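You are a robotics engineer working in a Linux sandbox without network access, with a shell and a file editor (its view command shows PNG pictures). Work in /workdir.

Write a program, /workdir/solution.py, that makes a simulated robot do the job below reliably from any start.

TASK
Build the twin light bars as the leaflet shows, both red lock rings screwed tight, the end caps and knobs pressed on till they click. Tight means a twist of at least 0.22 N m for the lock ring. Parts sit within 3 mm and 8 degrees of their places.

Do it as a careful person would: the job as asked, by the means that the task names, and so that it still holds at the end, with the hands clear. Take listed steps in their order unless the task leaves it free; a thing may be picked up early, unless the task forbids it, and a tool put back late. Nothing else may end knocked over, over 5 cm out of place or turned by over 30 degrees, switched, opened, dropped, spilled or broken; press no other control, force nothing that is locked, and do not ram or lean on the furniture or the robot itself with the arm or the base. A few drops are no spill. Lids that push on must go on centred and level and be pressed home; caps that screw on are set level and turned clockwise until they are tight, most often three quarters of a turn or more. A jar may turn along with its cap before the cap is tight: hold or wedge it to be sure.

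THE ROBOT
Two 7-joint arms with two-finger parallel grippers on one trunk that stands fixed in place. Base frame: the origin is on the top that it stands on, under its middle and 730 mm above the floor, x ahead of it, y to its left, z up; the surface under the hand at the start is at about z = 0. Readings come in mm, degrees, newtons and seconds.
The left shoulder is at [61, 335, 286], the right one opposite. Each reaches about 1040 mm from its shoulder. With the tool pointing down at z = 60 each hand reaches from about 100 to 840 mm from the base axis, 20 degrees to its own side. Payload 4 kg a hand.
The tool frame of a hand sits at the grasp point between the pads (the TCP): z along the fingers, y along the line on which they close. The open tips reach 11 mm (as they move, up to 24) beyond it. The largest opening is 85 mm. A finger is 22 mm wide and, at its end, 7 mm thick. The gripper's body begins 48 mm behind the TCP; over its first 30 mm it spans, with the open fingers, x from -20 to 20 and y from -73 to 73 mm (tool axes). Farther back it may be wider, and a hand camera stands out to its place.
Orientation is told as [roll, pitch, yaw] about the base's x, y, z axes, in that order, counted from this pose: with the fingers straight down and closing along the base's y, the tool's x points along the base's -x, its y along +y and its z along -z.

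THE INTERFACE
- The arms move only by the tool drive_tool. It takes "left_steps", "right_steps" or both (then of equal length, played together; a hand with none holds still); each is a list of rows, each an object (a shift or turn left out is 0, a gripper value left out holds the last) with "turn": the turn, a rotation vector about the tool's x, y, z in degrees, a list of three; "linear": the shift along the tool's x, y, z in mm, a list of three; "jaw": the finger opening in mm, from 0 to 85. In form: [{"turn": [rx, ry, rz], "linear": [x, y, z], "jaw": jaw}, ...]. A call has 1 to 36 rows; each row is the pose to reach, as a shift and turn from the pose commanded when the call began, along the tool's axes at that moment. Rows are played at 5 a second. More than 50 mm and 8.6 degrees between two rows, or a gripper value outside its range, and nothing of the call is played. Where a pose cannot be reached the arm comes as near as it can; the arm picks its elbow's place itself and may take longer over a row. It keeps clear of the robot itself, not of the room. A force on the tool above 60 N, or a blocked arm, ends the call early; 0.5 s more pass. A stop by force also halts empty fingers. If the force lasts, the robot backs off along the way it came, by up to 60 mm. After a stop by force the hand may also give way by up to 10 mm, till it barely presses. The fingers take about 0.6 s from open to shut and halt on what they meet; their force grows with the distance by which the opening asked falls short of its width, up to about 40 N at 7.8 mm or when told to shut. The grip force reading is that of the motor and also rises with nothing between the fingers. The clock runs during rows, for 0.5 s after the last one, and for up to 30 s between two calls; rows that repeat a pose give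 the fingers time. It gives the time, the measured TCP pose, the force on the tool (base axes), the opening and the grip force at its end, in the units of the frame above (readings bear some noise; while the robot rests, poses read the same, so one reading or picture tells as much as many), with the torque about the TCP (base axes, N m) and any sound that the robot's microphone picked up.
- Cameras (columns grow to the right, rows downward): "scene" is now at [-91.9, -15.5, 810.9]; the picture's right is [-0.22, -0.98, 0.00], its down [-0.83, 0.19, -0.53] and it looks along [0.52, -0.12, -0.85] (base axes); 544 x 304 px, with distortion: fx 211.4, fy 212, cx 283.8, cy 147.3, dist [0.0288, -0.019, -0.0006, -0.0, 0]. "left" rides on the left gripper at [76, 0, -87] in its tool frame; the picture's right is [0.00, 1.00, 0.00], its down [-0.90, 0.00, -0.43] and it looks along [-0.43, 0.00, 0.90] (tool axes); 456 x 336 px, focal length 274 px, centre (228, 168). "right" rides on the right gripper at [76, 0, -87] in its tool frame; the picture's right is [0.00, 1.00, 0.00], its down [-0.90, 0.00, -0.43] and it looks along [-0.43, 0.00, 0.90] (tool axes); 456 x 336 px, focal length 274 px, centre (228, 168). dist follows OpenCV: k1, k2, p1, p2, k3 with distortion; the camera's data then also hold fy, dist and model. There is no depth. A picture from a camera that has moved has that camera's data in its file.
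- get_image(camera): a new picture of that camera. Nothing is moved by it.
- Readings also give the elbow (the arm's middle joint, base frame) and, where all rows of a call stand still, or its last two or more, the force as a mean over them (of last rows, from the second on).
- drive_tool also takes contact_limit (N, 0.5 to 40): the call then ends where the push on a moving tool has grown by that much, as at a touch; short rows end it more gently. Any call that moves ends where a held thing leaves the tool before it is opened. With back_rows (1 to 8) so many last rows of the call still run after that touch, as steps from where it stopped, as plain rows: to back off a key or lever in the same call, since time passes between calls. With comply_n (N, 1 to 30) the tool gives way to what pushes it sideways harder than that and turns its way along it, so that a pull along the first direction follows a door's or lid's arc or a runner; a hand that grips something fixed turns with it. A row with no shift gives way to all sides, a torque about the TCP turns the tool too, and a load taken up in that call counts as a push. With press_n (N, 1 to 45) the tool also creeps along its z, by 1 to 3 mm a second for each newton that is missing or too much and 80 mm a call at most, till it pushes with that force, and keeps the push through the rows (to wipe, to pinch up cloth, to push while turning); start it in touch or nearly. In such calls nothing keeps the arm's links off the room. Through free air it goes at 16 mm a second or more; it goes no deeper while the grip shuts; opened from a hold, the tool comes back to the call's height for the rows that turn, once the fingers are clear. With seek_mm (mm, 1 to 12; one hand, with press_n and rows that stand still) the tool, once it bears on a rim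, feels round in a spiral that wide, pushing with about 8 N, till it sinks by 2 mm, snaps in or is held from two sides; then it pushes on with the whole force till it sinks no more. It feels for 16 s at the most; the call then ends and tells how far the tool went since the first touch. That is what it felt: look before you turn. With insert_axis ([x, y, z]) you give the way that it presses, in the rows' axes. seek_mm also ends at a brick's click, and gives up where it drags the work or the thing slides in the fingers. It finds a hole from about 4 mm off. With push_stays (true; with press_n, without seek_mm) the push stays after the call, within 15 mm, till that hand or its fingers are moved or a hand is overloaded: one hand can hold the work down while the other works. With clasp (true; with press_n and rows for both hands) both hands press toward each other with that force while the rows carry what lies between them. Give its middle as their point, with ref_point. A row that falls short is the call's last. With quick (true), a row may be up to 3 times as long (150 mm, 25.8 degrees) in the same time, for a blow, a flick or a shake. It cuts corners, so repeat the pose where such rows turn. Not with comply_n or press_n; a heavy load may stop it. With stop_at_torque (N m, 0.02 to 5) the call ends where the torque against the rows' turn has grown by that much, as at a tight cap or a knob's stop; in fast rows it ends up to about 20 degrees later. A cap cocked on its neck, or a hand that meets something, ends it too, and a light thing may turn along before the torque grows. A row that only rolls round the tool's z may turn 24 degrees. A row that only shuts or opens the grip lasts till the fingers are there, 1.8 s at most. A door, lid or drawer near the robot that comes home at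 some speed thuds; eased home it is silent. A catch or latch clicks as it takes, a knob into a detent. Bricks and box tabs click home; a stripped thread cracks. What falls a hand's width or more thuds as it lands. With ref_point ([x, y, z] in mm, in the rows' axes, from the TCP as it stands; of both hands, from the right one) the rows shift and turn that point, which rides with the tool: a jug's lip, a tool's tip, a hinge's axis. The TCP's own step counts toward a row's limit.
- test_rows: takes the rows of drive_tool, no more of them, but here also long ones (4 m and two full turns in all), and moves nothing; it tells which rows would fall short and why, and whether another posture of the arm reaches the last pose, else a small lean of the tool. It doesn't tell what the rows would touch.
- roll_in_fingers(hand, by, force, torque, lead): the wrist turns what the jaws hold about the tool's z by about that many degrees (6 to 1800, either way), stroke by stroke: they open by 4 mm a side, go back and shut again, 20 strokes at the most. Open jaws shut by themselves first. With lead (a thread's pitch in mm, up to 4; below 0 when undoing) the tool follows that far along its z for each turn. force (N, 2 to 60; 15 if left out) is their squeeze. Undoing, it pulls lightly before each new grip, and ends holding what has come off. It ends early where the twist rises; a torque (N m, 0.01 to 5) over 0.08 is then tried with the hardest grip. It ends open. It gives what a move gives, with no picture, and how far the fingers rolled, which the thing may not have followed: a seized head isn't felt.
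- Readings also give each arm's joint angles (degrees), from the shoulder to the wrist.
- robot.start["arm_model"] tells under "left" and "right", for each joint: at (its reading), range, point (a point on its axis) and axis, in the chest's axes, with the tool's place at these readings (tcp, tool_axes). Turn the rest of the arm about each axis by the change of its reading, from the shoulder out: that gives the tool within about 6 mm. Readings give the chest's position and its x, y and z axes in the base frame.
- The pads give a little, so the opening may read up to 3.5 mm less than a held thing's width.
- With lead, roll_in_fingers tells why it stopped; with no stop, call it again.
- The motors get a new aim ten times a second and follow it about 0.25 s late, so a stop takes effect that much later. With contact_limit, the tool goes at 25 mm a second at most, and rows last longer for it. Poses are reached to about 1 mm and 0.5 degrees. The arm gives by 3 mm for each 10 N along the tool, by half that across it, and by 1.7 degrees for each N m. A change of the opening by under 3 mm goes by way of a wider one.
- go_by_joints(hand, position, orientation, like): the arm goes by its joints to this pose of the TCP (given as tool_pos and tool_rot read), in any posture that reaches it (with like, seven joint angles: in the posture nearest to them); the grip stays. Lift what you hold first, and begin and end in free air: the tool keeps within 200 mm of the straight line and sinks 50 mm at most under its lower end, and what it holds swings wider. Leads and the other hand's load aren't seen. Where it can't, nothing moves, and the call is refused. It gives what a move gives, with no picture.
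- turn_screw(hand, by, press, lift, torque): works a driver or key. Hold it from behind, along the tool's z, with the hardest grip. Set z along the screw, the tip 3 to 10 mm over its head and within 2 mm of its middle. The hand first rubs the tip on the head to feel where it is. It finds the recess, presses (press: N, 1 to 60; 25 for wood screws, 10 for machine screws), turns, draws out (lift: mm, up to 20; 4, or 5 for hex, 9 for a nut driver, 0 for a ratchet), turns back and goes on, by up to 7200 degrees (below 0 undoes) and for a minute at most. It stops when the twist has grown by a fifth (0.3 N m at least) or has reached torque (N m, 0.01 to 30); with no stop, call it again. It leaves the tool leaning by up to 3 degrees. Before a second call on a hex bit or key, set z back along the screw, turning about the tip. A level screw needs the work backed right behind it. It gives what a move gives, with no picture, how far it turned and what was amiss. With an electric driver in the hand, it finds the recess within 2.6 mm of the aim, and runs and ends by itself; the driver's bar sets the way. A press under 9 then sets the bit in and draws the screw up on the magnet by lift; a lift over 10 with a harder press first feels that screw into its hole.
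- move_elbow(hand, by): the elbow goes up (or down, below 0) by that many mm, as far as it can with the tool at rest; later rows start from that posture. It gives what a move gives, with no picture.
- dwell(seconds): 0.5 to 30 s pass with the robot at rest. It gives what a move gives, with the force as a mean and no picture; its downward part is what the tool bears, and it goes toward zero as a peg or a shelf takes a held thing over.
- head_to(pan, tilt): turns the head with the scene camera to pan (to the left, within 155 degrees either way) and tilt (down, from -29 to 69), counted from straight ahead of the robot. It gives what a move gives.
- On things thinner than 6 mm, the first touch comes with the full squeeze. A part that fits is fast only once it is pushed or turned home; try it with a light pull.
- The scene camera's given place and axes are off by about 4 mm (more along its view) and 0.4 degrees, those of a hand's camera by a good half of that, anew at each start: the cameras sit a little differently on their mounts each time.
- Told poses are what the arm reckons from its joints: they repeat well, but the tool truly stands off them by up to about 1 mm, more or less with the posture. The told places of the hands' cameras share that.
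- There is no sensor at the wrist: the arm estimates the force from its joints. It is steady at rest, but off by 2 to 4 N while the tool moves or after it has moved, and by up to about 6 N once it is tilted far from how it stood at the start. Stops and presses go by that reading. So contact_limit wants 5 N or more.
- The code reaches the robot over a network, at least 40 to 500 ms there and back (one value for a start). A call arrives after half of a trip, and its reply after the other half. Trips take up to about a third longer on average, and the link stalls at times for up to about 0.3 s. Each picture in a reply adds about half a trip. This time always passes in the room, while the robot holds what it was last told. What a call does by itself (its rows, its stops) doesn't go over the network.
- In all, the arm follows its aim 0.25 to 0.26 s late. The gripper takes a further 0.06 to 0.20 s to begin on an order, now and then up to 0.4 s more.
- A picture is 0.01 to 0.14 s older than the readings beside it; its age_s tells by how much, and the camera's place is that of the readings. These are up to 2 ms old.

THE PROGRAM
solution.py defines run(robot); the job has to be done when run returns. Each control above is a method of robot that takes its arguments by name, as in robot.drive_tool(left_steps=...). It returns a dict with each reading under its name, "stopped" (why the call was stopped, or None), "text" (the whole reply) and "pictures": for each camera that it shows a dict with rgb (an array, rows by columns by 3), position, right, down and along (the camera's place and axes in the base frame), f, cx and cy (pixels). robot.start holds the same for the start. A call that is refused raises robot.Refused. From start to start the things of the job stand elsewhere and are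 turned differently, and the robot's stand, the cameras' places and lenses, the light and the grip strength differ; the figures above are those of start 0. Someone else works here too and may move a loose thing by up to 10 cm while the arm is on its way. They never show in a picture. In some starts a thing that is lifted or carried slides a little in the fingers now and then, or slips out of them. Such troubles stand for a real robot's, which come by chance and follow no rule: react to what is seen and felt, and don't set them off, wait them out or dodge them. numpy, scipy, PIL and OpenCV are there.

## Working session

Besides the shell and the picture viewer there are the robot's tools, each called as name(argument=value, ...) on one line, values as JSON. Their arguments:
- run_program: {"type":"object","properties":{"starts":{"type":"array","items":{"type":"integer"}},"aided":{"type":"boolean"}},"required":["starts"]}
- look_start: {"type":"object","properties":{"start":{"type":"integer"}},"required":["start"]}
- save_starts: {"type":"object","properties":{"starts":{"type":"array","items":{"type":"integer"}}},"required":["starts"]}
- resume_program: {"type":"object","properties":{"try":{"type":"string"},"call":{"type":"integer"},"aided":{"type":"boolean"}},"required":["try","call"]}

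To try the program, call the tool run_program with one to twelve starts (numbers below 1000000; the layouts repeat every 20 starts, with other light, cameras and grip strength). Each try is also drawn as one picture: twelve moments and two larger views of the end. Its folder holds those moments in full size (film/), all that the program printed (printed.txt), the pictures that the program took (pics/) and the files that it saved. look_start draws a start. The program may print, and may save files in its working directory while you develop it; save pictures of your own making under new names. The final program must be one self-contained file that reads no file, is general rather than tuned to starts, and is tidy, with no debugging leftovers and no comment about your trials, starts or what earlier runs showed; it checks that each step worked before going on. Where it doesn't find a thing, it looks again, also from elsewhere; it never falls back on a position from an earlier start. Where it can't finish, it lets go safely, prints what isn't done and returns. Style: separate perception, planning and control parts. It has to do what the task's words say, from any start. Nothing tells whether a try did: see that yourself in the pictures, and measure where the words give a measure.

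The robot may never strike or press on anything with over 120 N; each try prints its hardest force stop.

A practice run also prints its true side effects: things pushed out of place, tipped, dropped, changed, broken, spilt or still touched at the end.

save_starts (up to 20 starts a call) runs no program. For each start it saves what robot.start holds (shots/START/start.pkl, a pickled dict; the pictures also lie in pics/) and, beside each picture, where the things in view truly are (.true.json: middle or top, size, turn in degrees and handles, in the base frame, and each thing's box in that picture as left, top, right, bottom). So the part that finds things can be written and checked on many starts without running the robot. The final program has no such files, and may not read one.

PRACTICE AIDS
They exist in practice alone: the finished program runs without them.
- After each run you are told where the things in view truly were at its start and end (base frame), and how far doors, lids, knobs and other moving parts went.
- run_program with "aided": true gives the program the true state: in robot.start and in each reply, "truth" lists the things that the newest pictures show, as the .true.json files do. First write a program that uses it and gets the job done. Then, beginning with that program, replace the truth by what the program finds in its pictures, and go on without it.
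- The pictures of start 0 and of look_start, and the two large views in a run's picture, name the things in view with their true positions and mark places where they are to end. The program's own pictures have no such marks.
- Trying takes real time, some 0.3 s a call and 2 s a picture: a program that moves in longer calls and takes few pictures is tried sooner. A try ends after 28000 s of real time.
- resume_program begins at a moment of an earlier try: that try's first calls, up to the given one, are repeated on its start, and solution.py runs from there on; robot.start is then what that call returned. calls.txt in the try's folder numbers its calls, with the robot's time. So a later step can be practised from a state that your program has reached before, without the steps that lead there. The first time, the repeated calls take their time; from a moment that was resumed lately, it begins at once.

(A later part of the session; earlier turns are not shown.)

```bash
cd /workdir && sed -n 40,560p solution.py
```

```text
def inverse(pose):
    return np.linalg.inv(pose)


def carry(pose, points):
    """Points given in a pose's frame, or in those of a stack of poses, in the frame outside."""
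    return np.asarray(points, float) @ np.swapaxes(pose[..., :3, :3], -1, -2) + (
        pose[:3, 3] if pose.ndim == 2 else pose[:, None, :3, 3])


def turn_of(pose):
    return Rotation.from_matrix(pose[:3, :3]).as_rotvec(degrees=True)


def yaw_of(pose):
    return np.degrees(np.arctan2(pose[1, 0], pose[0, 0]))


def lean_of(pose):
    """The angle between a pose's z axis and the vertical."""
    return np.degrees(np.arccos(np.clip(pose[2, 2], -1, 1)))


def wrapped(angle, period=360.0):
    return (angle + period / 2) % period - period / 2


def length(vectors):
    return np.linalg.norm(vectors, axis=-1)


def angle_between(a, b):
    return np.degrees(np.arccos(np.clip(((a[:3, :3] * b[:3, :3]).sum() - 1) / 2, -1, 1)))


def turned_about(point, turn):
    """The motion that turns by a rotation vector about a point."""
    return pose_of(point, turn) @ pose_of(np.negative(point))


def apart(a, b):
    """The level distance between two poses."""
    return length(a[:2, 3] - b[:2, 3])


def circle(radius, z, at=(0, 0)):
    count = 36 if radius > 8 else 12
    angles = np.arange(count) * 2 * np.pi / count
    radius = radius / np.sqrt(np.cos(np.pi / count))
    return np.c_[at[0] + radius * np.cos(angles), at[1] + radius * np.sin(angles), np.full(count, z)]


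def rectangle(size_x, size_y, z, at=(0, 0)):
    corners = np.array([[1, -1], [1, 1], [-1, 1], [-1, -1]]) * [size_x / 2, size_y / 2]
    return np.c_[corners + at, np.full(4, z)]


def square(size, z, at=(0, 0)):
    return rectangle(size, size, z, at)


class Solid:
    """A convex body, lofted through level outlines from the lowest to the highest."""

    def __init__(self, *outlines):
        self.outlines = np.array(outlines, float)
        self.corners = self.outlines.reshape(-1, 3)
        lower, upper = self.outlines[:-1], self.outlines[1:]
        sides = np.cross(np.roll(lower, -1, axis=1) - lower, upper - lower)
        self.sides = sides / length(sides)[..., None]
        self.normals = np.vstack([self.sides.reshape(-1, 3), [[0, 0, -1], [0, 0, 1]]])
        anchors = np.vstack([lower.reshape(-1, 3), lower[0, :1], upper[-1, :1]])
        self.offsets = (self.normals * anchors).sum(1)

    def edges(self):
        """Yields each edge's two ends and the normals of the two faces that meet there."""
        count = self.outlines.shape[1]
        flat = np.tile([0.0, 0, 1], (1, count, 1))
        faces = np.concatenate([-flat, self.sides, flat])
        for level, i in product(range(len(self.outlines)), range(count)):
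            ring = self.outlines[level]
            yield ring[i], ring[(i + 1) % count], faces[level, i], faces[level + 1, i]
            if level:
                yield self.outlines[level - 1, i], ring[i], faces[level, i - 1], faces[level, i]

    def contains(self, points):
        return (points @ self.normals.T < self.offsets).all(-1)

    def hides(self, points, eye):
        """Which of the points this body hides from the eye."""
        outside = points @ self.normals.T - self.offsets + 0.1
        rate = (eye - points) @ self.normals.T
        crossing = -outside / np.where(np.abs(rate) < 1e-9, 1e-9, rate)
        enter = np.where(rate < 0, crossing, 0).max(1)
        leave = np.where(rate >= 0, crossing, 1).min(1)
        return enter < leave


class Shape:
    """Solids and flat marks, with points sampled along all their edges.

    A mark shows from the side from which it runs anticlockwise. An edge shows
    within the outline where its faces meet at the crease angle or more.
    """

    def __init__(self, solids, marks=(), crease=72, marks_only=False):
        self.solids, self.marks = list(solids), list(marks)
        self.corners = np.vstack([solid.corners for solid in self.solids])
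        edges = [] if marks_only else [edge for solid in self.solids for edge in solid.edges()]
        for mark in self.marks:
            face = np.cross(mark[1] - mark[0], mark[2] - mark[1])
            edges += [(a, b, face, (0, 0, 0)) for a, b in zip(mark, np.roll(mark, -1, 0))]
        samples = []
        for start, end, face_a, face_b in edges:
            size = length(end - start)
            count = 1 if size < 3.2 else int(min(size, 2.2 * np.sqrt(size)))
            for share in (np.arange(count) + 0.8) / (count + 0.6):
                samples.append((start + share * (end - start), (end - start) / size, face_a, face_b))
        self.points, self.tangents, self.face_a, self.face_b = np.array(samples).transpose(1, 0, 2)
        self.sharp = (self.face_a * self.face_b).sum(1) < np.cos(np.radians(crease))

    def visible_edges(self, eye):
        """The points and directions of the outline and the creases that the eye sees."""
        sight = eye - self.points
        front_a, front_b = (self.face_a * sight).sum(1) > 0, (self.face_b * sight).sum(1) > 0
        index = np.flatnonzero((front_a != front_b) | (front_a & self.sharp))
        for solid in self.solids:
            index = index[~solid.hides(self.points[index], eye)]
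        return self.points[index], self.tangents[index]

    def placed(self, pose):
        solids = [Solid(*carry(pose, solid.outlines)) for solid in self.solids]
        return Shape(solids, [carry(pose, mark) for mark in self.marks])

    def __add__(self, other):
        return Shape(self.solids + other.solids, self.marks + other.marks)


def turned_body(*profile, at=(0, 0)):
    return Solid(*(circle(radius, z, at) for radius, z in profile))


def square_body(*profile, at=(0, 0)):
    return Solid(*(square(size, z, at) for size, z in profile))


def box(xs, ys, zs):
    return np.array(list(product(xs, ys, zs)), float)


def wire_points(hulls):
    """Points along the lines between the corners of each hull."""
    pairs = [pair for hull in hulls for pair in combinations(hull, 2)]
    return np.vstack([np.linspace(a, b, int(length(a - b) / 5) + 2) for a, b in pairs])


@dataclass(eq=False)
class Kind:
    """A sort of part. Its frame lies in the middle of its base, with z up as it is fitted."""
    name: str
    shape: Shape
    patches: list  # (colour, points) that tell it from other things, the most telling first
    clarity: float  # the score that it reaches at least where it is plainly seen
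    symmetry: int = 0  # the turn about z after which it is the same; 0 where it is round
    width: float = 0  # between the pads, in the usual grip
    grip_height: float = 0  # of the TCP over the base, in the usual grip
    holds: tuple = ()  # (height, yaw, width) of all places where it can be pinched across its axis
    entry: float = 0  # how far it goes down from the top of its peg or well
    clicks: bool = False

    @property
    def height(self):
        return self.shape.corners[:, 2].max()

    @property
    def middle(self):
        return np.array([0, 0, self.height / 2])

    @property
    def anchor(self):
        """The middle of its most telling patch."""
        return self.patches[0][1].mean(0)

    @property
    def extent(self):
        """How far it reaches from its anchor."""
        return length(self.shape.corners - self.anchor).max()


def dots(radius, *heights, at=(0, 0)):
    return np.vstack([circle(1, z) * (radius, radius, 1) + (*at, 0) for z in heights])


STUDS = ((-95, 0), (95, 0))
BLUE_SHAFT, WHITE_SHAFT, WELL = (-28, -25), (28, -25), (0, 17)
DECK = 28
PEG = Shape([square_body((7.8, 14), (7.8, 23.6), (5.2, 26))], crease=15)

PLINTH = Kind(
    "plinth",
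    Shape([Solid(rectangle(259, 89.2, 1.4), rectangle(259, 89.2, 26.7), rectangle(256.4, 86.6, DECK))]
          + [turned_body((13.65, DECK), (13.65, 39.8), at=at) for at in STUDS]
          + [square_body((5.9, 39.8), (5.9, 45.3), (3.6, 47), at=at) for at in STUDS]
          + [turned_body((3, DECK), (3, 37.5), (2, 39), at=at) for at in (BLUE_SHAFT, WHITE_SHAFT)],
          [circle(12.7, DECK, BLUE_SHAFT), circle(12.7, DECK, WHITE_SHAFT), rectangle(56.6, 36.6, DECK, WELL)]),
    [("blue", dots(8, DECK, at=BLUE_SHAFT))]
    + [("dark", dots(3, DECK, at=corner[:2])) for corner in rectangle(236, 68, DECK)]
    + [("pale", dots(8, DECK, at=WHITE_SHAFT))],
    clarity=0.2, symmetry=360)
BATTERY = Kind(
    "battery pack",
    Shape([Solid(rectangle(51, 31, 0), rectangle(56, 36, 2.8), rectangle(56, 36, 28.7), rectangle(53.4, 33.4, 30))],
          [rectangle(2.5, 20, 30, (x, 0)) for x in (-10, 10)]),
    [("yellow", box((-24, -15, 15, 24), (-14, 0, 14), (4, 26)))],
    clarity=0.55, symmetry=180, width=36, grip_height=41, entry=16,
    holds=tuple((z, yaw, width) for z in (8, 15, 22) for yaw, width in ((0, 36), (90, 56))))
WHITE_KNOB = Kind(
    "white knob",
    Shape([turned_body((9.9, 0), (9.9, 14.8), (8.8, 16))], [circle(3.1, 0)[::-1]]),
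    [("white", dots(5, 12))],
    clarity=0.48, width=19.6, grip_height=27, entry=10, clicks=True, holds=((1.5, 0, 19.6), (14.5, 0, 19.6)))
BLUE_KNOB = replace(WHITE_KNOB, name="blue knob", patches=[("blue", dots(7, 3, 13))], clarity=0.58)
ADAPTER = Kind(
    "foot adapter",
    Shape([turned_body((12.9, 0), (12.9, 3.1)), turned_body((10.5, 3.1), (10.5, 12.6), (9.4, 14)), *PEG.solids]),
    [("brass", dots(2.5, 18, 23)), ("pale", dots(9, 12))],
    clarity=0.4, symmetry=90, width=20.8, grip_height=28.5, entry=7, holds=((3, 0, 25.8),))
RING = Kind(
    "lock ring",
    Shape([turned_body((18.8, 0), (18.8, 16))], [circle(10.8, 16), circle(13.8, 0)[::-1]]),
    [("red", dots(16, 3, 13))],
    clarity=0.48, width=37.6, grip_height=25, entry=35, holds=((1, 0, 37.6), (8, 0, 37.6), (15, 0, 37.6)))
STICK = Kind(
    "light stick",
    Shape([turned_body((14, 0), (14, 16)), square_body((15.2, 16), (15.2, 91.6), (11.2, 95.8)),
           square_body((7.8, 95.8), (7.8, 105.6), (5.2, 108))]),
    [("brass", dots(2.5, 103)), ("black", dots(11, 11)), ("pale", dots(5, 35, 75))],
    clarity=0.36, symmetry=90, width=15.2, grip_height=95, entry=12, holds=((8, 0, 28), (55, 0, 15.2), (80, 0, 15.2)))
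TUBE = Kind(
    "diffuser tube",
    Shape([turned_body((14, 0), (14, 78.5))], [circle(11, 78.5), circle(11, 0)[::-1]]),
    [("sky", dots(12, *np.linspace(3, 75.5, 6))[::2])],
    clarity=0.45, width=27.6, grip_height=75, entry=92, holds=((15, 0, 27.6), (39, 0, 27.6), (63, 0, 27.6)))
CAP = Kind(
    "end cap",
    Shape([turned_body((14, 0), (14, 16), (11, 19))], [circle(5.7, 0)[::-1]]),
    [("black", dots(10, 4, 14))],
    clarity=0.55, width=27.6, grip_height=27, entry=12, clicks=True, holds=((1, 0, 27.6), (8, 0, 27.6), (15, 0, 27.6)))
KINDS = (STICK, TUBE, BATTERY, RING, ADAPTER, CAP, BLUE_KNOB, WHITE_KNOB)


@dataclass(eq=False)
class Part:
    kind: Kind
    pose: np.ndarray

    def placed(self, pose):
        return Part(self.kind, pose @ self.pose)

    def hulls(self):
        return [carry(self.pose, solid.corners) for solid in self.kind.shape.solids]

    @property
    def middle(self):
        return carry(self.pose, self.kind.middle)

    @property
    def points(self):
        return carry(self.pose, self.kind.shape.points)

    @property
    def stands(self):
        """Whether it is upright on the table."""
        return lean_of(self.pose) < 9 and abs(self.pose[2, 3]) < 3.5


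@dataclass(eq=False)
class Load(Part):
    """A part in the fingers, with its pose in the tool's frame and its width between the pads."""
    width: float


# Every part in its place on the plinth, in the leaflet's order.
TOWER = ((ADAPTER, 40), (RING, 31.2), (STICK, 54), (TUBE, 70), (STICK, 150), (TUBE, 166), (CAP, 246))
SEATS = [Part(BATTERY, upright(*WELL, 12.3)),
         Part(WHITE_KNOB, upright(*WHITE_SHAFT, 29)),
         Part(BLUE_KNOB, upright(*BLUE_SHAFT, 29)),
         *(Part(kind, upright(*at, z)) for kind, z in TOWER for at in STUDS)]
THREAD_LENGTH, THREAD_LEAD, TIGHT_TWIST = 5.6, 2.0, 0.22
SEATED = 3.5

COLUMNS, COLUMN_RADIUS = np.array([(60, 330), (0, 0), (60, -330)]), 62
DOWN = np.diag([-1.0, 1, -1, 1])
CAMERA_MOUNT = pose_of((75.7, 0, -86.7), (0, -25.49, 0)) @ upright(yaw=90)
SIGHT_LINES = np.linspace([CAMERA_MOUNT[:3, 3]], [(0, -8, 15), (0, 8, 15)], 20).reshape(-1, 3)  # to between the pads
WIDE_OPEN = 85


def tip_reach(opening):
    """How far the fingertips stand beyond the TCP at this opening."""
    return np.interp(opening, (0, 20, 40, 60, 75, 85), (24.2, 23.8, 22.2, 18.8, 14.8, 11))


@lru_cache
def finger_hulls(opening):
    """The corners, in the tool's frame, of the fingertips and of the links behind them."""
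    inner, tip = min(opening, WIDE_OPEN) / 2, tip_reach(opening)
    profiles = ((11, ((inner, tip), (inner + 8.5, tip), (inner + 13, tip - 42), (inner, tip - 42))),
                (15, ((inner + 3, tip - 37), (inner + 32, tip - 44), (68, tip - 100), (40, tip - 104))),
                (20, ((inner, tip - 47), (inner + 12, tip - 50), (32, -75), (0, -75))))
    return np.array([[(x, side * y, z) for x in (-half, half) for y, z in profile]
                     for half, profile in profiles for side in (1, -1)])


@lru_cache
def hand_points(opening):
    """Points over the fingers, the cameras and the wrist, in the tool's frame."""
    housings = [box((63, 97), (-14, 14), (-114, -84)), box((36, 70), (-5, 5), (-125, -103)),
                box((-55, -30), (-19, 19), (-120, -84)), box((36, 70), (-46, 46), (-175, -146))]
    wrist = [circle(38 if z > -215 else 48, z) for z in range(-100, -340, -10)] + [circle(28, -100)]
    return np.unique(np.round(np.vstack([wire_points([*finger_hulls(opening), *housings]), *wrist])), axis=0)


# =============================================================================
# Perception
# =============================================================================

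# Each colour's bounds, as logarithms, in brightness, brightness over the surroundings, red over green, green over blue.
COLOURS = {
    "red": ((-3, -3, 0.55, 0.1), (1, 3, 1.4, 0.6)),
    "yellow": ((-3, -3, 0.1, 0.5), (1, 3, 0.32, 1.3)),
    "brass": ((-1.3, -3, 0.03, 0.18), (1, 3, 0.3, 0.9)),
    "blue": ((-3, -3, -0.8, -0.9), (1, 3, -0.25, -0.33)),
    "sky": ((-3, -3, -0.25, -0.3), (1, 3, -0.06, -0.06)),
    "dark": ((-4, -3, -0.1, -0.12), (-0.42, 0.3, 0.1, 0.1)),
    "black": ((-4, -3, -0.1, -0.12), (-0.42, -0.1, 0.1, 0.1)),
    "white": ((-0.5, 0.06, -0.06, -0.06), (2, 3, 0.06, 0.08)),
    "pale": ((-0.55, -3, -0.08, -0.1), (2, 3, 0.1, 0.22)),
}
COLOUR_BLUR = (0.2, 0.08, 0.05, 0.08)
FAINT_EDGE, PLAIN_EDGE = 0.02, 0.12
LEAST_SUPPORT = 0.35


def sample(image, pixels):
    """Bilinear values of an image at an array of (column, row) places."""
    shape = pixels.shape[:-1] + image.shape[2:]
    if pixels.size == 0:
        return np.zeros(shape)
    grid = pixels.reshape(len(pixels), -1, 2).astype(np.float32)
    return cv2.remap(image, grid, None, cv2.INTER_LINEAR, borderMode=cv2.BORDER_CONSTANT).reshape(shape)


class View:
    """A hand camera's picture, with the poses of the camera and the tool."""

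    def __init__(self, picture, mount, opening):
        self.rgb = np.ascontiguousarray(picture["rgb"], np.uint8)
        self.focal = picture["f"]
        self.centre = np.array([picture["cx"], picture["cy"]]) - 0.5
        told = np.eye(4)
        told[:3] = np.transpose([picture[key] for key in ("right", "down", "along", "position")])
        self.tool = told @ inverse(CAMERA_MOUNT)
        self.pose = self.tool @ mount
        self.clear = np.zeros(self.rgb.shape[:2], np.float32)
        self.clear[3:-3, 3:-3] = 1
        self.clear[self.silhouette(carry(self.tool, finger_hulls(opening)), 2)] = 0
        self.cache = {}

    def tone(self, gamma):
        return (self.rgb / np.float32(np.percentile(self.rgb[::3, ::3], 70))) ** gamma

    def detail(self):
        """The picture without its broad shades."""
        tone = self.tone(0.5)
        return cv2.GaussianBlur(tone, (0, 0), 0.9) - cv2.GaussianBlur(tone, (0, 0), 3)

    def slopes(self):
        """How the colour changes along the rows and along the columns."""
        if "slopes" not in self.cache:
            tone = cv2.transform(cv2.GaussianBlur(self.tone(0.7), (0, 0), 0.7), 2 * np.eye(3) - 1 / 3)
            self.cache["slopes"] = [cv2.Scharr(tone, -1, dx, 1 - dx) / 32 for dx in (1, 0)]
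        return self.cache["slopes"]

    def tints(self):
        """The picture in the terms of COLOURS, with the table taken as grey."""
        grey = cv2.transform(self.rgb, np.full((1, 3), 1 / 3))
        low, high = np.percentile(grey[::3, ::3], (55, 90))
        table = np.float32(np.median(self.rgb[(grey >= low) & (grey <= high)], axis=0))
        red, green, blue = cv2.split(np.log(cv2.GaussianBlur(self.rgb / table, (0, 0), 0.7) + 0.05))
        around = cv2.medianBlur(grey, 2 * int(28 * self.focal / max(self.pose[2, 3], 80)) + 1)
        bright = (red + green + blue) / 3
        return bright, bright - np.log(around / table.mean() + 0.05), red - green, green - blue

    def paint(self, colour):
        """How well each pixel shows a colour, from 0 to 255."""
        if colour not in self.cache:
            tints = self.tints()
            for name, bounds in COLOURS.items():
                within = [np.minimum(tint - low, high - tint) / blur
                          for tint, low, high, blur in zip(tints, *bounds, COLOUR_BLUR)]
                self.cache[name] = np.uint8(255 * np.clip(np.min(within, axis=0) + 0.5, 0, 1))
        return self.cache[colour]

    def likeness(self, colour, pixels):
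        """How well these pixels show a colour (0 to 1), and whether they show anything."""
        shown = sample(self.clear, pixels)
        return np.array([sample(self.paint(colour), pixels) * shown / 255, shown])

    def pixels(self, in_camera):
        return self.centre + self.focal * in_camera[..., :2] / np.maximum(in_camera[..., 2:], 5)

    def project(self, points):
        return self.pixels(carry(inverse(self.pose), points))

    def on_level(self, pixels, z):
        """Where the rays through these pixels meet the level z."""
        flat = (np.asarray(pixels, float) - self.centre) / self.focal
        rays = flat @ self.pose[:3, :2].T + self.pose[:3, 2]
        return self.pose[:3, 3] + rays * (z - self.pose[2, 3]) / np.minimum(rays[..., 2:], -1e-3)

    def borrow(self, other, image, z):
        """An image of another view as this view would see it if everything lay at the level z."""
        size = self.clear.shape[::-1]
        frame = np.float32(list(product((0, size[0]), (0, size[1]))))
        warp = cv2.getPerspectiveTransform(np.float32(other.project(self.on_level(frame, z))), frame)
        return cv2.warpPerspective(image, warp, size)

    def silhouette(self, hulls, margin):
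        mask = np.zeros(self.rgb.shape[:2], np.uint8)
        for corners in hulls:
            outline = cv2.convexHull(np.round(self.project(corners) * 8).astype(np.int32))
            cv2.fillConvexPoly(mask, outline, 1, shift=3)
        return cv2.dilate(mask, np.ones((2 * margin + 1,) * 2, np.uint8)) > 0

    def without(self, hulls, margin=2):
        """This view, with what these bodies hide left out."""
        view = copy(self)
        view.clear = self.clear * ~self.silhouette(hulls, margin)
        return view

    def changed_since(self, earlier):
        """This view, with colours only where it differs from an earlier one from the same place."""
        now, then = self.detail(), self.borrow(earlier, earlier.detail(), DECK)
        unlike, busy = (cv2.blur(np.abs(image).sum(2), (5, 5)) for image in (now - then, then))
        changed = cv2.dilate(np.uint8(unlike > 0.05 + 0.6 * busy), np.ones((11, 11), np.uint8))
        view = copy(self)
        view.cache = {colour: self.paint(colour) * changed for colour in COLOURS}
        return view

    def contrast(self, pixels, normals):
        """How fast the colour changes along the normals."""
        return length(sum(sample(slope, pixels) * normals[..., i, None] for i, slope in enumerate(self.slopes())))

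    def outline(self, shape, in_camera):
        """A shape's visible edge points, with their pixels and their normals in the picture."""
        points, tangents = shape.visible_edges(inverse(in_camera)[:3, 3])
        pixels = self.pixels(carry(in_camera, points))
        along = self.pixels(carry(in_camera, points + 0.1 * tangents)) - pixels
        return points, pixels, along[:, ::-1] * [1, -1] / (length(along)[:, None] + 1e-9)

    def match(self, shape, in_camera, reach):
        """Pairs a shape's edge points with the picture's edges within so many pixels."""
        points, pixels, normals = self.outline(shape, in_camera)
        shown = sample(self.clear, pixels) > 0.99
        steps = np.arange(-reach - 0.5, reach + 0.6, 0.5)
        profile = self.contrast(pixels[:, None] + steps[:, None] * normals[:, None], normals[:, None])
        profile = ndimage.gaussian_filter1d(profile, 0.8, axis=1, mode="nearest")
        before, middle, after = profile[:, :-2], profile[:, 1:-1], profile[:, 2:]
        peaks = middle * ((middle >= before) & (middle > after))
        appeal = np.sqrt(peaks) * np.exp(-0.5 * (steps[1:-1] / reach) ** 2)
        best = np.arange(len(points)), appeal.argmax(1)
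        bend = np.maximum(2 * middle[best] - before[best] - after[best], 1e-6)
        offsets = steps[1:-1][best[1]] + 0.25 * np.clip((after[best] - before[best]) / bend, -1, 1)
        weights = np.clip((peaks[best] - FAINT_EDGE) / (PLAIN_EDGE - FAINT_EDGE), 0, 1)
        return points[shown], (pixels + offsets[:, None] * normals)[shown], normals[shown], weights[shown]


@dataclass
class Fit:
    """How a shape lies on the edges of some pictures."""
    values: np.ndarray = None
    support: float = 0.0  # the share of its edge points that the pictures bear out
    count: int = 0  # of its edge points in the pictures
    pose: np.ndarray = None
    colour: float = 1.0  # how well the pictures show its colours there

    @property
    def score(self):
        return self.support * np.sqrt(self.colour)

    @property
    def evidence(self):
        """Grows with each edge that is borne out, and shrinks with each that is missing."""
        return (self.support - LEAST_SUPPORT) * self.count * np.sqrt(self.colour)


def fit_edges(views, shape, in_camera, spread, reaches=(4, 3, 2, 2, 1.5, 1.5)):
    """Finds the values for which in_camera(values, view) lays a shape on the pictures' edges.

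    The values start at zero and are expected within their spread.
    """
    spread = np.asarray(spread, float)
    values = np.zeros(len(spread))
    for reach in reaches:
        pairs = [view.match(shape, in_camera(values, view), reach) for view in views]
        strength = np.concatenate([[]] + [pair[3] for pair in pairs])
        if len(strength) < 12:
            return Fit(values)

        def misses(trial):
            return np.concatenate([((view.pixels(carry(in_camera(trial, view), points)) - found) * normals).sum(1)
                                   for view, (points, found, normals, _) in zip(views, pairs)])

        miss = misses(values)
        slope = np.transpose([(misses(values + step) - miss) / 0.01 for step in 0.01 * np.eye(len(values))])
        for _ in range(4):
            weight = strength / (1 + (miss / (0.35 * reach)) ** 2)
            stiffness = slope.T * weight @ slope + np.diag(spread ** -2)
```

```bash
cd /workdir && sed -n 560,1000p solution.py
```

```text
            stiffness = slope.T * weight @ slope + np.diag(spread ** -2)
            step = -np.linalg.solve(stiffness, slope.T * weight @ miss + values / spread ** 2)
            values, miss = values + step, miss + slope @ step
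    return Fit(values, np.mean(np.sqrt(strength) * np.exp(-0.5 * (miss / 0.7) ** 2)), len(strength))


def fit_pose(views, shape, pose, spread, pivot=None, **options):
    """Refines a pose along and about those axes of a pivot frame (its own if none is given) that have a spread."""
    pivot = pose if pivot is None else pivot
    spread, in_pivot = np.asarray(spread, float), inverse(pivot) @ pose
    axes = np.eye(6)[spread > 0]

    def moved(values):
        change = values @ axes
        return pivot @ pose_of(change[:3], change[3:]) @ in_pivot

    fit = fit_edges(views, shape, lambda values, view: inverse(view.pose) @ moved(values), axes @ spread, **options)
    return replace(fit, pose=moved(fit.values))


CELL, BARE = 2.5, -50.0
CORNER = np.array([-60.0, -620])
GRID = CORNER + CELL * np.indices((336, 496)).transpose(1, 2, 0)
NUDGES = np.array(list(product(range(-12, 13, 2), range(-12, 13, 2), [0])))
LEVELS = (8, 16, 26, 36, 48, 62, 80, 103, 132, 160, 185, 210, 235, 260)


def likely_spots(views, patch, levels, ceiling=np.inf, grid=GRID):
    """The places under a ceiling where the pictures agree on a lone patch of a colour, from the best down."""
    colour, points = patch
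    size = np.clip(length(points[:, :2] - points[:, :2].mean(0)).mean(), 3, 15) / CELL
    levels, scores = [z for z in levels if z < np.max(ceiling)] or levels[:1], []
    for z in levels:
        level = np.dstack([grid, np.full(grid.shape[:2], z)])
        votes, shown = sum(view.likeness(colour, view.project(level)) for view in views)
        share = votes / (shown + 0.5)
        lone = cv2.GaussianBlur(share, (0, 0), size) - cv2.GaussianBlur(share, (0, 0), 3 * size)
        scores.append(lone * (z < ceiling))
    score = np.max(scores, axis=0)
    peaks = (score == ndimage.maximum_filter(score, 7)) & (score > 0.02)
    spots = np.c_[grid[peaks], np.take(levels, np.argmax(scores, axis=0)[peaks])]
    return list(spots[np.argsort(-score[peaks])])


def colour_match(views, kind, poses):
    """For each pose, how well the pictures show the kind's colours there."""
    shares = []
    for colour, points in kind.patches:
        places = carry(np.array(poses), points)
        votes, shown = sum(view.likeness(colour, view.project(places)) for view in views).mean(2)
        shares.append((votes + 0.001) / (shown + 0.05))
    return np.prod(shares, axis=0) ** (1 / len(shares))


def showing(views, part, share=0.5):
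    """The views that show at least this share of a part."""
    return [view for view in views if sample(view.clear, view.project(part.points)).mean() >= share]


def fit_part(views, part, spread, reaches):
    """Refines a part's pose along the base's axes and about its middle, and weighs its colours there."""
    fit = fit_pose(views, part.kind.shape, part.pose, spread, pose_of(part.middle), reaches=reaches)
    return replace(fit, colour=colour_match(views, part.kind, [fit.pose])[0]) if views else fit


def guesses(views, part, yaws):
    """Poses near a part's, shifted on the level and turned by one of the yaws, that show its colours."""
    kind = part.kind
    poses = np.array([turned_about(carry(part.pose, kind.anchor), (0, 0, yaw)) @ part.pose for yaw in yaws])
    best = poses[colour_match(views, kind, poses).argmax()]
    matches = colour_match(views, kind, [shifted(best, nudge) for nudge in NUDGES])
    if matches.max() < 0.25:
        return []
    poses = shifted(poses, NUDGES[matches > 0.95 * matches.max()].mean(0))
    matches = colour_match(views, kind, poses)
    starts = np.roll(np.arange(len(poses)), -matches.argmax())[::1 if kind.extent > 150 else 8]
    return list(poses[starts[matches[starts] >= 0.7 * matches.max()]])


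def settle(views, part, play=360):
    """Fits of a part as it rests, near where it is thought to be and with its yaw within the play."""
    period = min(part.kind.symmetry if part.stands else 360, play)
    poses = [part.pose] + guesses(views, part, np.arange(-period / 2, period / 2 + 0.1, 3))
    views = showing(views, Part(part.kind, poses[-1]))
    spread = (3, 3, 0, 0, 0, 10 if period else 0)
    return [fit_part(views, Part(part.kind, pose), spread, (5, 3, 2, 2)) for pose in poses]


def best_of(fits):
    return max(fits, key=lambda fit: fit.score, default=Fit())


def search(views, kind, count):
    """Fits of a kind standing on the table, from the best down."""
    spots = likely_spots(views, kind.patches[0], kind.anchor[2:])[:count + 6]
    fits = [best_of(settle(views, Part(kind, pose_of(spot - kind.anchor)))) for spot in spots]
    return sorted(fits, key=lambda fit: -fit.score)


@lru_cache
def tumbled(kind):
    """All ways in which a part may lie, with its anchor at the origin."""
    rolls = (0, 90) if kind is BATTERY else (0,)
    return np.array([upright(yaw=yaw) @ pose_of(turn=(0, tilt, 0)) @ upright(yaw=roll) @ pose_of(-kind.anchor)
                     for yaw, tilt, roll in product(np.arange(0, 360, 7.5), np.arange(0, 181, 7.5), rolls)])


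def tumbled_guesses(views, kind, spot):
    """Unlike poses in any orientation that show a kind's colours around a spot, from the likeliest down."""
    poses = shifted(tumbled(kind), spot)
    for stride in (10, 10, 6, 4, 4):
        nudges = stride * np.vstack([np.eye(3), -np.eye(3), np.zeros(3)])
        matches = np.array([colour_match(views, kind, shifted(poses, nudge)) for nudge in nudges])
        pulls = (matches / matches.max(0)) ** 20
        poses[:, :3, 3] += (pulls / pulls.sum(0)).T @ nudges
        lowest = poses[:, 2, 3] + (poses[:, 2, :3] @ kind.shape.corners.T).min(1)
        gap = lowest - DECK * (lowest > DECK - 8)
        poses[:, 2, 3] -= gap * (gap < 12)
    lies_flat = np.abs(np.sin(2 * np.arccos(poses[:, 2, 2].clip(-1, 1)))) < 0.1
    rank = colour_match(views, kind, poses) * (1 + 0.1 * lies_flat)
    landmarks = carry(poses, kind.shape.corners if kind is BATTERY else box([0], [0], (-kind.extent, kind.extent)))
    chosen, least = [], max(0.5 * rank.max(), 0.2)
    while len(chosen) < 40 and rank.max() > least:
        chosen.append(rank.argmax())
        rank[length(landmarks - landmarks[chosen[-1]]).max(1) < 9] = 0
    return poses[chosen]


def fit_tumbled(views, kind, poses):
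    """Fits a part freely from each of the poses, then tries the best of them the other ways up."""
    def refine(pose, turn=0):
        part = Part(kind, pose @ turned_about(kind.middle, (turn, 0, 0)))
        return fit_part(views, part, (4, 4, 4, 10, 10, 10), (6, 4, 3, 2, 2, 1.5))

    best = max(map(refine, poses), key=lambda fit: fit.evidence)
    best = max((refine(best.pose, turn) for turn in (0, 90, 180, 270)), key=lambda fit: fit.evidence)
    if not kind.shape.marks:
        return best
    marks = Shape(kind.shape.solids, kind.shape.marks, marks_only=True)
    return max(best, refine(best.pose, 180),
               key=lambda fit: fit_pose(views, marks, fit.pose, (0.3, 0.3, 0.3, 0, 0, 0), reaches=(1.5, 1.5)).evidence)


def raised_points(views):
    """Points on whatever stands up from the table, by stereo between pictures from nearby places."""
    first, details = views[0], [view.detail() for view in views]
    levels = first.pose[2, 3] * (1 - 1 / np.arange(0.96, 3.6, 0.02))
    costs = np.zeros((len(levels), *first.clear.shape), np.float32)
    for cost, level in zip(costs, levels):
        for view, detail in zip(views[1:], details[1:]):
            unlike = cv2.absdiff(first.borrow(view, detail, level), details[0])
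            hidden = 1 - first.clear * first.borrow(view, view.clear, level)
            cost += cv2.blur(cv2.transform(unlike, np.ones((1, 3))) + 10 * hidden, (5, 5))
    best = np.array([row.argmin(0) for row in costs.swapaxes(0, 1)])
    least, shared = costs.min(0), costs[0] < 3
    for number, cost in enumerate(costs):
        cost[abs(best - number) <= 4] = np.inf
    sure = (least + 0.01 < 0.6 * costs.min(0)) & shared & (levels[best] > 8)
    index = np.where(sure, best, -1).astype(np.int16)
    cv2.filterSpeckles(index, -1, 25, 1)
    return first.on_level(np.argwhere(index >= 0)[:, ::-1], levels[index[index >= 0]][:, None])


def follow_load(view, load):
    """Refines the pose of a part between the pads, and tells whether it still sits as it was gripped."""
    pads = view.tool @ pose_of((0, 0, 15))
    poses = [view.tool @ raised(load.pose, slide) for slide in (0, -6, 6)]
    fit, *slid = (fit_pose([view], load.kind.shape, pose, (1, 0, 0.3, 0, 0.2, 0), pads) for pose in poses)
    if fit.support < max(0.75 * load.kind.clarity, best_of(slid).support):
        return False
    load.pose = inverse(view.tool) @ fit.pose
    return True


def cells_of(points):
    cells = np.round((points[..., :2] - CORNER) / CELL).astype(np.int32)
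    return np.clip(cells, 0, np.array(GRID.shape[:2]) - 1)


def disc(radius):
    reach = int(radius / CELL)
    return np.uint8(length(np.indices((2 * reach + 1,) * 2).T - reach) <= reach + 0.3)


def stamp(heights, hull, height):
    """Sets the cells under a convex hull to a height."""
    cv2.fillConvexPoly(heights, cv2.convexHull(np.int32(cells_of(hull)[:, ::-1])), float(height))


def hulls_of(parts):
    return [hull for part in parts for hull in part.hulls()]


def heights_of(parts):
    """A map of how high the parts stand."""
    heights = np.full(GRID.shape[:2], BARE, np.float32)
    for hull in sorted(hulls_of(parts), key=lambda hull: hull[:, 2].max()):
        stamp(heights, hull, hull[:, 2].max())
    return heights


def shape_of(parts):
    shapes = [part.kind.shape.placed(part.pose) for part in parts]
    return sum(shapes[1:], shapes[0])


def unblocked(view, target, others):
    """A view without whatever of the others stands between the camera and the target."""
    core = (0.8 * target.points + 0.2 * target.middle)[::3]
    hulls = []
    for other in others:
        points, eye = (carry(inverse(other.pose), place) for place in (core, view.pose[:3, 3]))
        hulls += [carry(other.pose, solid.corners) for solid in other.kind.shape.solids
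                  if other is not target and solid.hides(points, eye).any() and not solid.contains(points).any()]
    return view.without(hulls)


class Bench:
    """What is known of the table: the plinth, the parts on and around it, and the heights of all else."""

    def __init__(self):
        self.plinth = None
        self.fitted, self.loose = [], []
        self.clutter = heights_of([])
        self.work_area = np.zeros(GRID.shape[:2], np.uint8)
        self.last_seen = {}

    def built(self):
        return [self.plinth] + [seat.placed(self.plinth.pose) for seat in self.fitted] if self.plinth else []

    def known(self):
        return self.built() + self.loose

    def assembly(self):
        """The plinth and everything that is fitted to it, as one part."""
        return Part(replace(PLINTH, shape=shape_of([Part(PLINTH, np.eye(4))] + self.fitted)), self.plinth.pose)

    def below(self, seat):
        """The fitted parts that this seat stands on."""
        return [other for other in self.fitted if apart(other.pose, seat.pose) < 1]

    def lacking(self, kind):
        """How many parts of a kind are neither fitted nor known to be loose."""
        return sum(part.kind is kind for part in SEATS) - sum(part.kind is kind for part in self.fitted + self.loose)

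    def forget(self, part):
        """Takes a part off the list of the loose ones, and keeps its place as one to look for it."""
        self.last_seen[part.kind] = part.middle
        if part in self.loose:
            self.loose.remove(part)

    def ceiling(self, kind):
        """A map of how high a stray part may reach; it isn't sought far away, among other things or on the robot."""
        near = CELL * ndimage.distance_transform_edt(self.work_area == 0) < 160
        heaps, _ = ndimage.label(cv2.morphologyEx(np.uint8(self.clutter > 0), cv2.MORPH_CLOSE, disc(40)))
        foreign = (heaps > 0) & (np.bincount(heaps.ravel())[heaps] > (80 / CELL) ** 2)
        free = ~foreign & (length(GRID[:, :, None] - COLUMNS).min(2) > COLUMN_RADIUS - 10)
        return (cv2.dilate(heights_of(self.known()), disc(10)).clip(0) + kind.height + 11) * (near & free)

    # ---- From views of the whole table

    def find_plinth(self, rounds):
        """Finds the bare plinth in the best of some rounds of pictures, and tells whether it did."""
        best = best_of(fit for views in rounds for fit in search(views, PLINTH, 0))
        self.plinth = Part(PLINTH, best.pose) if best.score > PLINTH.clarity else None
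        return self.plinth is not None

    def calibrate(self, views):
        """Gives the camera's true place on the hand, from views of the bare plinth from several sides."""
        def mount(values):
            return CAMERA_MOUNT @ pose_of(values[:3], values[3:6])

        def plinth(values):
            return self.plinth.pose @ upright(values[6], values[7], 0, values[8])

        fit = fit_edges(views, PLINTH.shape, lambda values, view: inverse(view.tool @ mount(values)) @ plinth(values),
                        (3, 3, 4, 0.5, 0.5, 0.5, 5, 5, 3), reaches=(8, 8, 6, 4, 3, 2, 2, 1.5, 1.5))
        if fit.support < 0.5:
            return None
        self.plinth.pose = plinth(fit.values)
        return mount(fit.values)

    def take_stock(self, views):
        """Finds the parts that stand on the table, the tall ones first as they may hide the others."""
        self.loose = []
        for kind in KINDS:
            for fit in search([view.without(hulls_of(self.known()), 1) for view in views], kind, self.lacking(kind)):
                alone = all(apart(fit.pose, part.pose) > 18 for part in self.loose)
                if self.lacking(kind) and fit.score > kind.clarity and alone:
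                    self.loose.append(Part(kind, fit.pose))
        stamp(self.work_area, np.vstack(hulls_of(self.known())), 1)

    def map_clutter(self, rounds):
        """Takes the heights of everything that is no part of the kit."""
        for first, *others in zip(*rounds):
            points = raised_points([first.without(hulls_of(self.known()), 6), *others])
            np.maximum.at(self.clutter, tuple(cells_of(points).T), points[:, 2])
        self.clutter = cv2.morphologyEx(self.clutter, cv2.MORPH_CLOSE, disc(20))

    def review(self, views):
        """Follows the plinth if it was moved, and forgets the loose parts that are no longer in their places."""
        whole = self.assembly()
        fit = best_of(settle(views, whole, play=12))
        if fit.score < 2 * PLINTH.clarity:
            fit = best_of([fit] + search(views, whole.kind, 0))
        if fit.score > 1.5 * PLINTH.clarity:
            self.plinth.pose = fit.pose
        for part in list(self.loose):
            seeing = [unblocked(view, part, self.known()) for view in showing(views, part)]
            fit = fit_part(seeing, part, (1, 1, 0, 0, 0, 0), (3, 2, 2))
            if fit.score < 0.85 * part.kind.clarity or not part.stands:
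                self.forget(part)

    def suspects(self, views, first_views, kind):
        """Places to look closely for a missing part: where its colours have appeared, and where it may stand."""
        views = [view.without(hulls_of(self.known()[1:]), 1) for view in views]
        changes = [view.changed_since(first) for view, first in zip(views, first_views)]
        ceiling = self.ceiling(kind)
        rankings = [likely_spots(changes, patch, LEVELS, ceiling) for patch in kind.patches]
        spots = [spots[rank] for rank in range(self.lacking(kind) + 2) for spots in rankings if rank < len(spots)]
        spots += [Part(kind, fit.pose).middle for fit in search(views, kind, 0)
                  if fit.score > 0.7 * kind.clarity and ceiling[tuple(cells_of(fit.pose[:3, 3]))]]
        for spot in (self.last_seen.get(kind, self.plinth.middle), self.plinth.middle):
            spots.append(np.append(spot[:2], max(ceiling[tuple(cells_of(spot))] - kind.height, 10)))
        return [spot for i, spot in enumerate(spots) if all(length(spot - other) > 30 for other in spots[:i])]

    # ---- From close views

    def overlap(self, part):
        """The share of a supposed part that lies within things already known; the battery may lie in its well."""
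        if part.kind is BATTERY:
            return 0
        points = carry(part.pose, np.vstack([points for _, points in part.kind.patches]))
        inside = [solid.contains(carry(inverse(other.pose), points))
                  for other in self.known() for solid in other.kind.shape.solids]
        return np.any(inside, axis=0).mean()

    def rests(self, part):
        """Whether a supposed part comes down to the table or to something known."""
        under = cv2.dilate(heights_of(self.known()), disc(5))[tuple(cells_of(part.points).T)]
        return -5 < part.points[:, 2].min() < max(under.max(), 0) + 5

    def identify(self, views, kind, spot):
        """Looks for a part that lies in any way near a spot, and lists it as loose if it is there."""
        reach = int((45 + kind.extent) / CELL)
        window = tuple(slice(max(cell - reach, 0), cell + reach) for cell in cells_of(spot))
        for place in likely_spots(views, kind.patches[0], LEVELS, self.ceiling(kind)[window], GRID[window])[:4]:
            poses = tumbled_guesses(views, kind, place)
            if len(poses) == 0 or self.overlap(Part(kind, poses[0])) > 0.6:
                continue
            fit = fit_tumbled([unblocked(view, Part(kind, poses[0]), self.known()) for view in views], kind, poses)
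            part = Part(kind, fit.pose)
            if kind is TUBE and lean_of(part.pose) > 90:
                part.pose = part.pose @ turned_about(kind.middle, (180, 0, 0))
            plausible = self.overlap(part) < 0.3 and self.rests(part) and len(showing(views, part)) > 1
            if plausible and fit.score > 0.75 * kind.clarity:
                if part.stands:
                    part.pose = upright(*part.middle[:2], 0, yaw_of(part.pose))
                for hull in part.hulls():
                    stamp(self.clutter, hull, BARE)
                self.loose.append(part)
                return True
        return False

    def locate(self, view, part):
        """Brings a loose part's pose up to date, and tells how well it is seen: from 1 up, plainly."""
        fits = settle([unblocked(view, part, self.known())], part, play=90 if part.stands else 6)
        fit = max(fits, key=lambda fit: fit.support * (3 + fit.colour))
        shaded = 0.5 if part.kind is WHITE_KNOB else 0.8  # in the hand's shadow, white is nearly the table's grey
        plainness = fit.support / (shaded * part.kind.clarity)
        if part.kind is ADAPTER and part.stands:
            peg = fit_pose([view], PEG, fit.pose, (0.5, 0.5, 0, 0, 0, 8), reaches=(2, 2, 1.5, 1.5, 1.5))
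            fit.pose = upright(*fit.pose[:3, 3], yaw_of(peg.pose))
        if plainness > 1:
            part.pose = fit.pose
        return plainness

    def follow_plinth(self, view):
        """Brings the plinth's pose up to date, and tells whether it is seen."""
        view = unblocked(view, self.plinth, self.loose)
        fit = fit_pose([view], self.assembly().kind.shape, self.plinth.pose, (3, 3, 0, 0, 0, 1))
        if fit.support > LEAST_SUPPORT:
            self.plinth.pose = fit.pose
        return fit.support > LEAST_SUPPORT

    def sight(self, view, seat):
        """Where a seat is, by the plinth and by the parts right under it; None if the plinth isn't seen."""
        if not self.follow_plinth(view):
            return None
        if not self.below(seat):
            return self.plinth.pose @ seat.pose
        fit = fit_pose([unblocked(view, self.plinth, self.loose)], shape_of(self.below(seat)[-2:]), self.plinth.pose,
                       (1, 1, 0, 0, 0, 0), reaches=(3, 2, 1.5, 1.5))
        return (fit if fit.support > LEAST_SUPPORT else self.plinth).pose @ seat.pose

    def check_seat(self, view, seat):
        """Lists a part as fitted or not by whether it is seen on its seat, and gives the gap under it."""
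        kind, place = seat.kind, self.plinth.pose @ seat.pose
        best = max((fit_part([view], Part(kind, raised(place, gap)), (0.3, 0.3, 3, 0, 0, 0), (4, 3, 2, 2, 1.5))
                    for gap in (0, 5, 10)), key=lambda fit: fit.support)
        seen = best.support > LEAST_SUPPORT and best.score > 0.6 * kind.clarity
        gap = best.pose[2, 3] - place[2, 3] if seen else np.inf
        if seat in self.fitted:
            self.fitted.remove(seat)
            self.forget(Part(kind, place))
        if gap < SEATED + (THREAD_LENGTH if kind is RING else kind.entry * kind.clicks):
            self.fitted.append(seat)
        return gap


# =============================================================================
# Planning
# =============================================================================

SIDES = {"left": 1, "right": -1}
SHOULDER = np.array([60.0, 330, 286])
UPPER_ARM, FOREARM, WRIST_TO_TCP = 421.0, 314.5, 309.5

# Tool poses (x, y, z, yaw, tilt) of the left arm; the right arm's are their mirror images.
LOOKOUTS = ((340, 270, 310, 125, -10), (290, 40, 310, 140, -10), (400, 170, 310, 80, 0), (440, 210, 310, 25, 0),
            (330, 80, 310, 0, 0), (440, 60, 380, 10, -25), (430, 390, 380, 15, -25))
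STEREO_STEPS = ((0, 0), (45, 0), (0, -45))
PARKED, PARKED_JOINTS = (380, 470, 370, 120, 0), [-88, 21, -88, 90, 21, 89, 60]


def tool_pose(x, y, z, yaw, tilt=0.0):
    """The tool pointing down, then tilted about its closing line (camera upward)."""
    return upright(x, y, z, yaw) @ pose_of(turn=(0, tilt, 0)) @ DOWN


def own_side(side, x, y, z, yaw, tilt):
    return tool_pose(x, SIDES[side] * y, z, SIDES[side] * yaw, tilt)


def shoulder_of(side):
    return SHOULDER * (1, SIDES[side], 1)


def wrist_of(tool):
    return tool[:3, 3] - WRIST_TO_TCP * tool[:3, 2]
```

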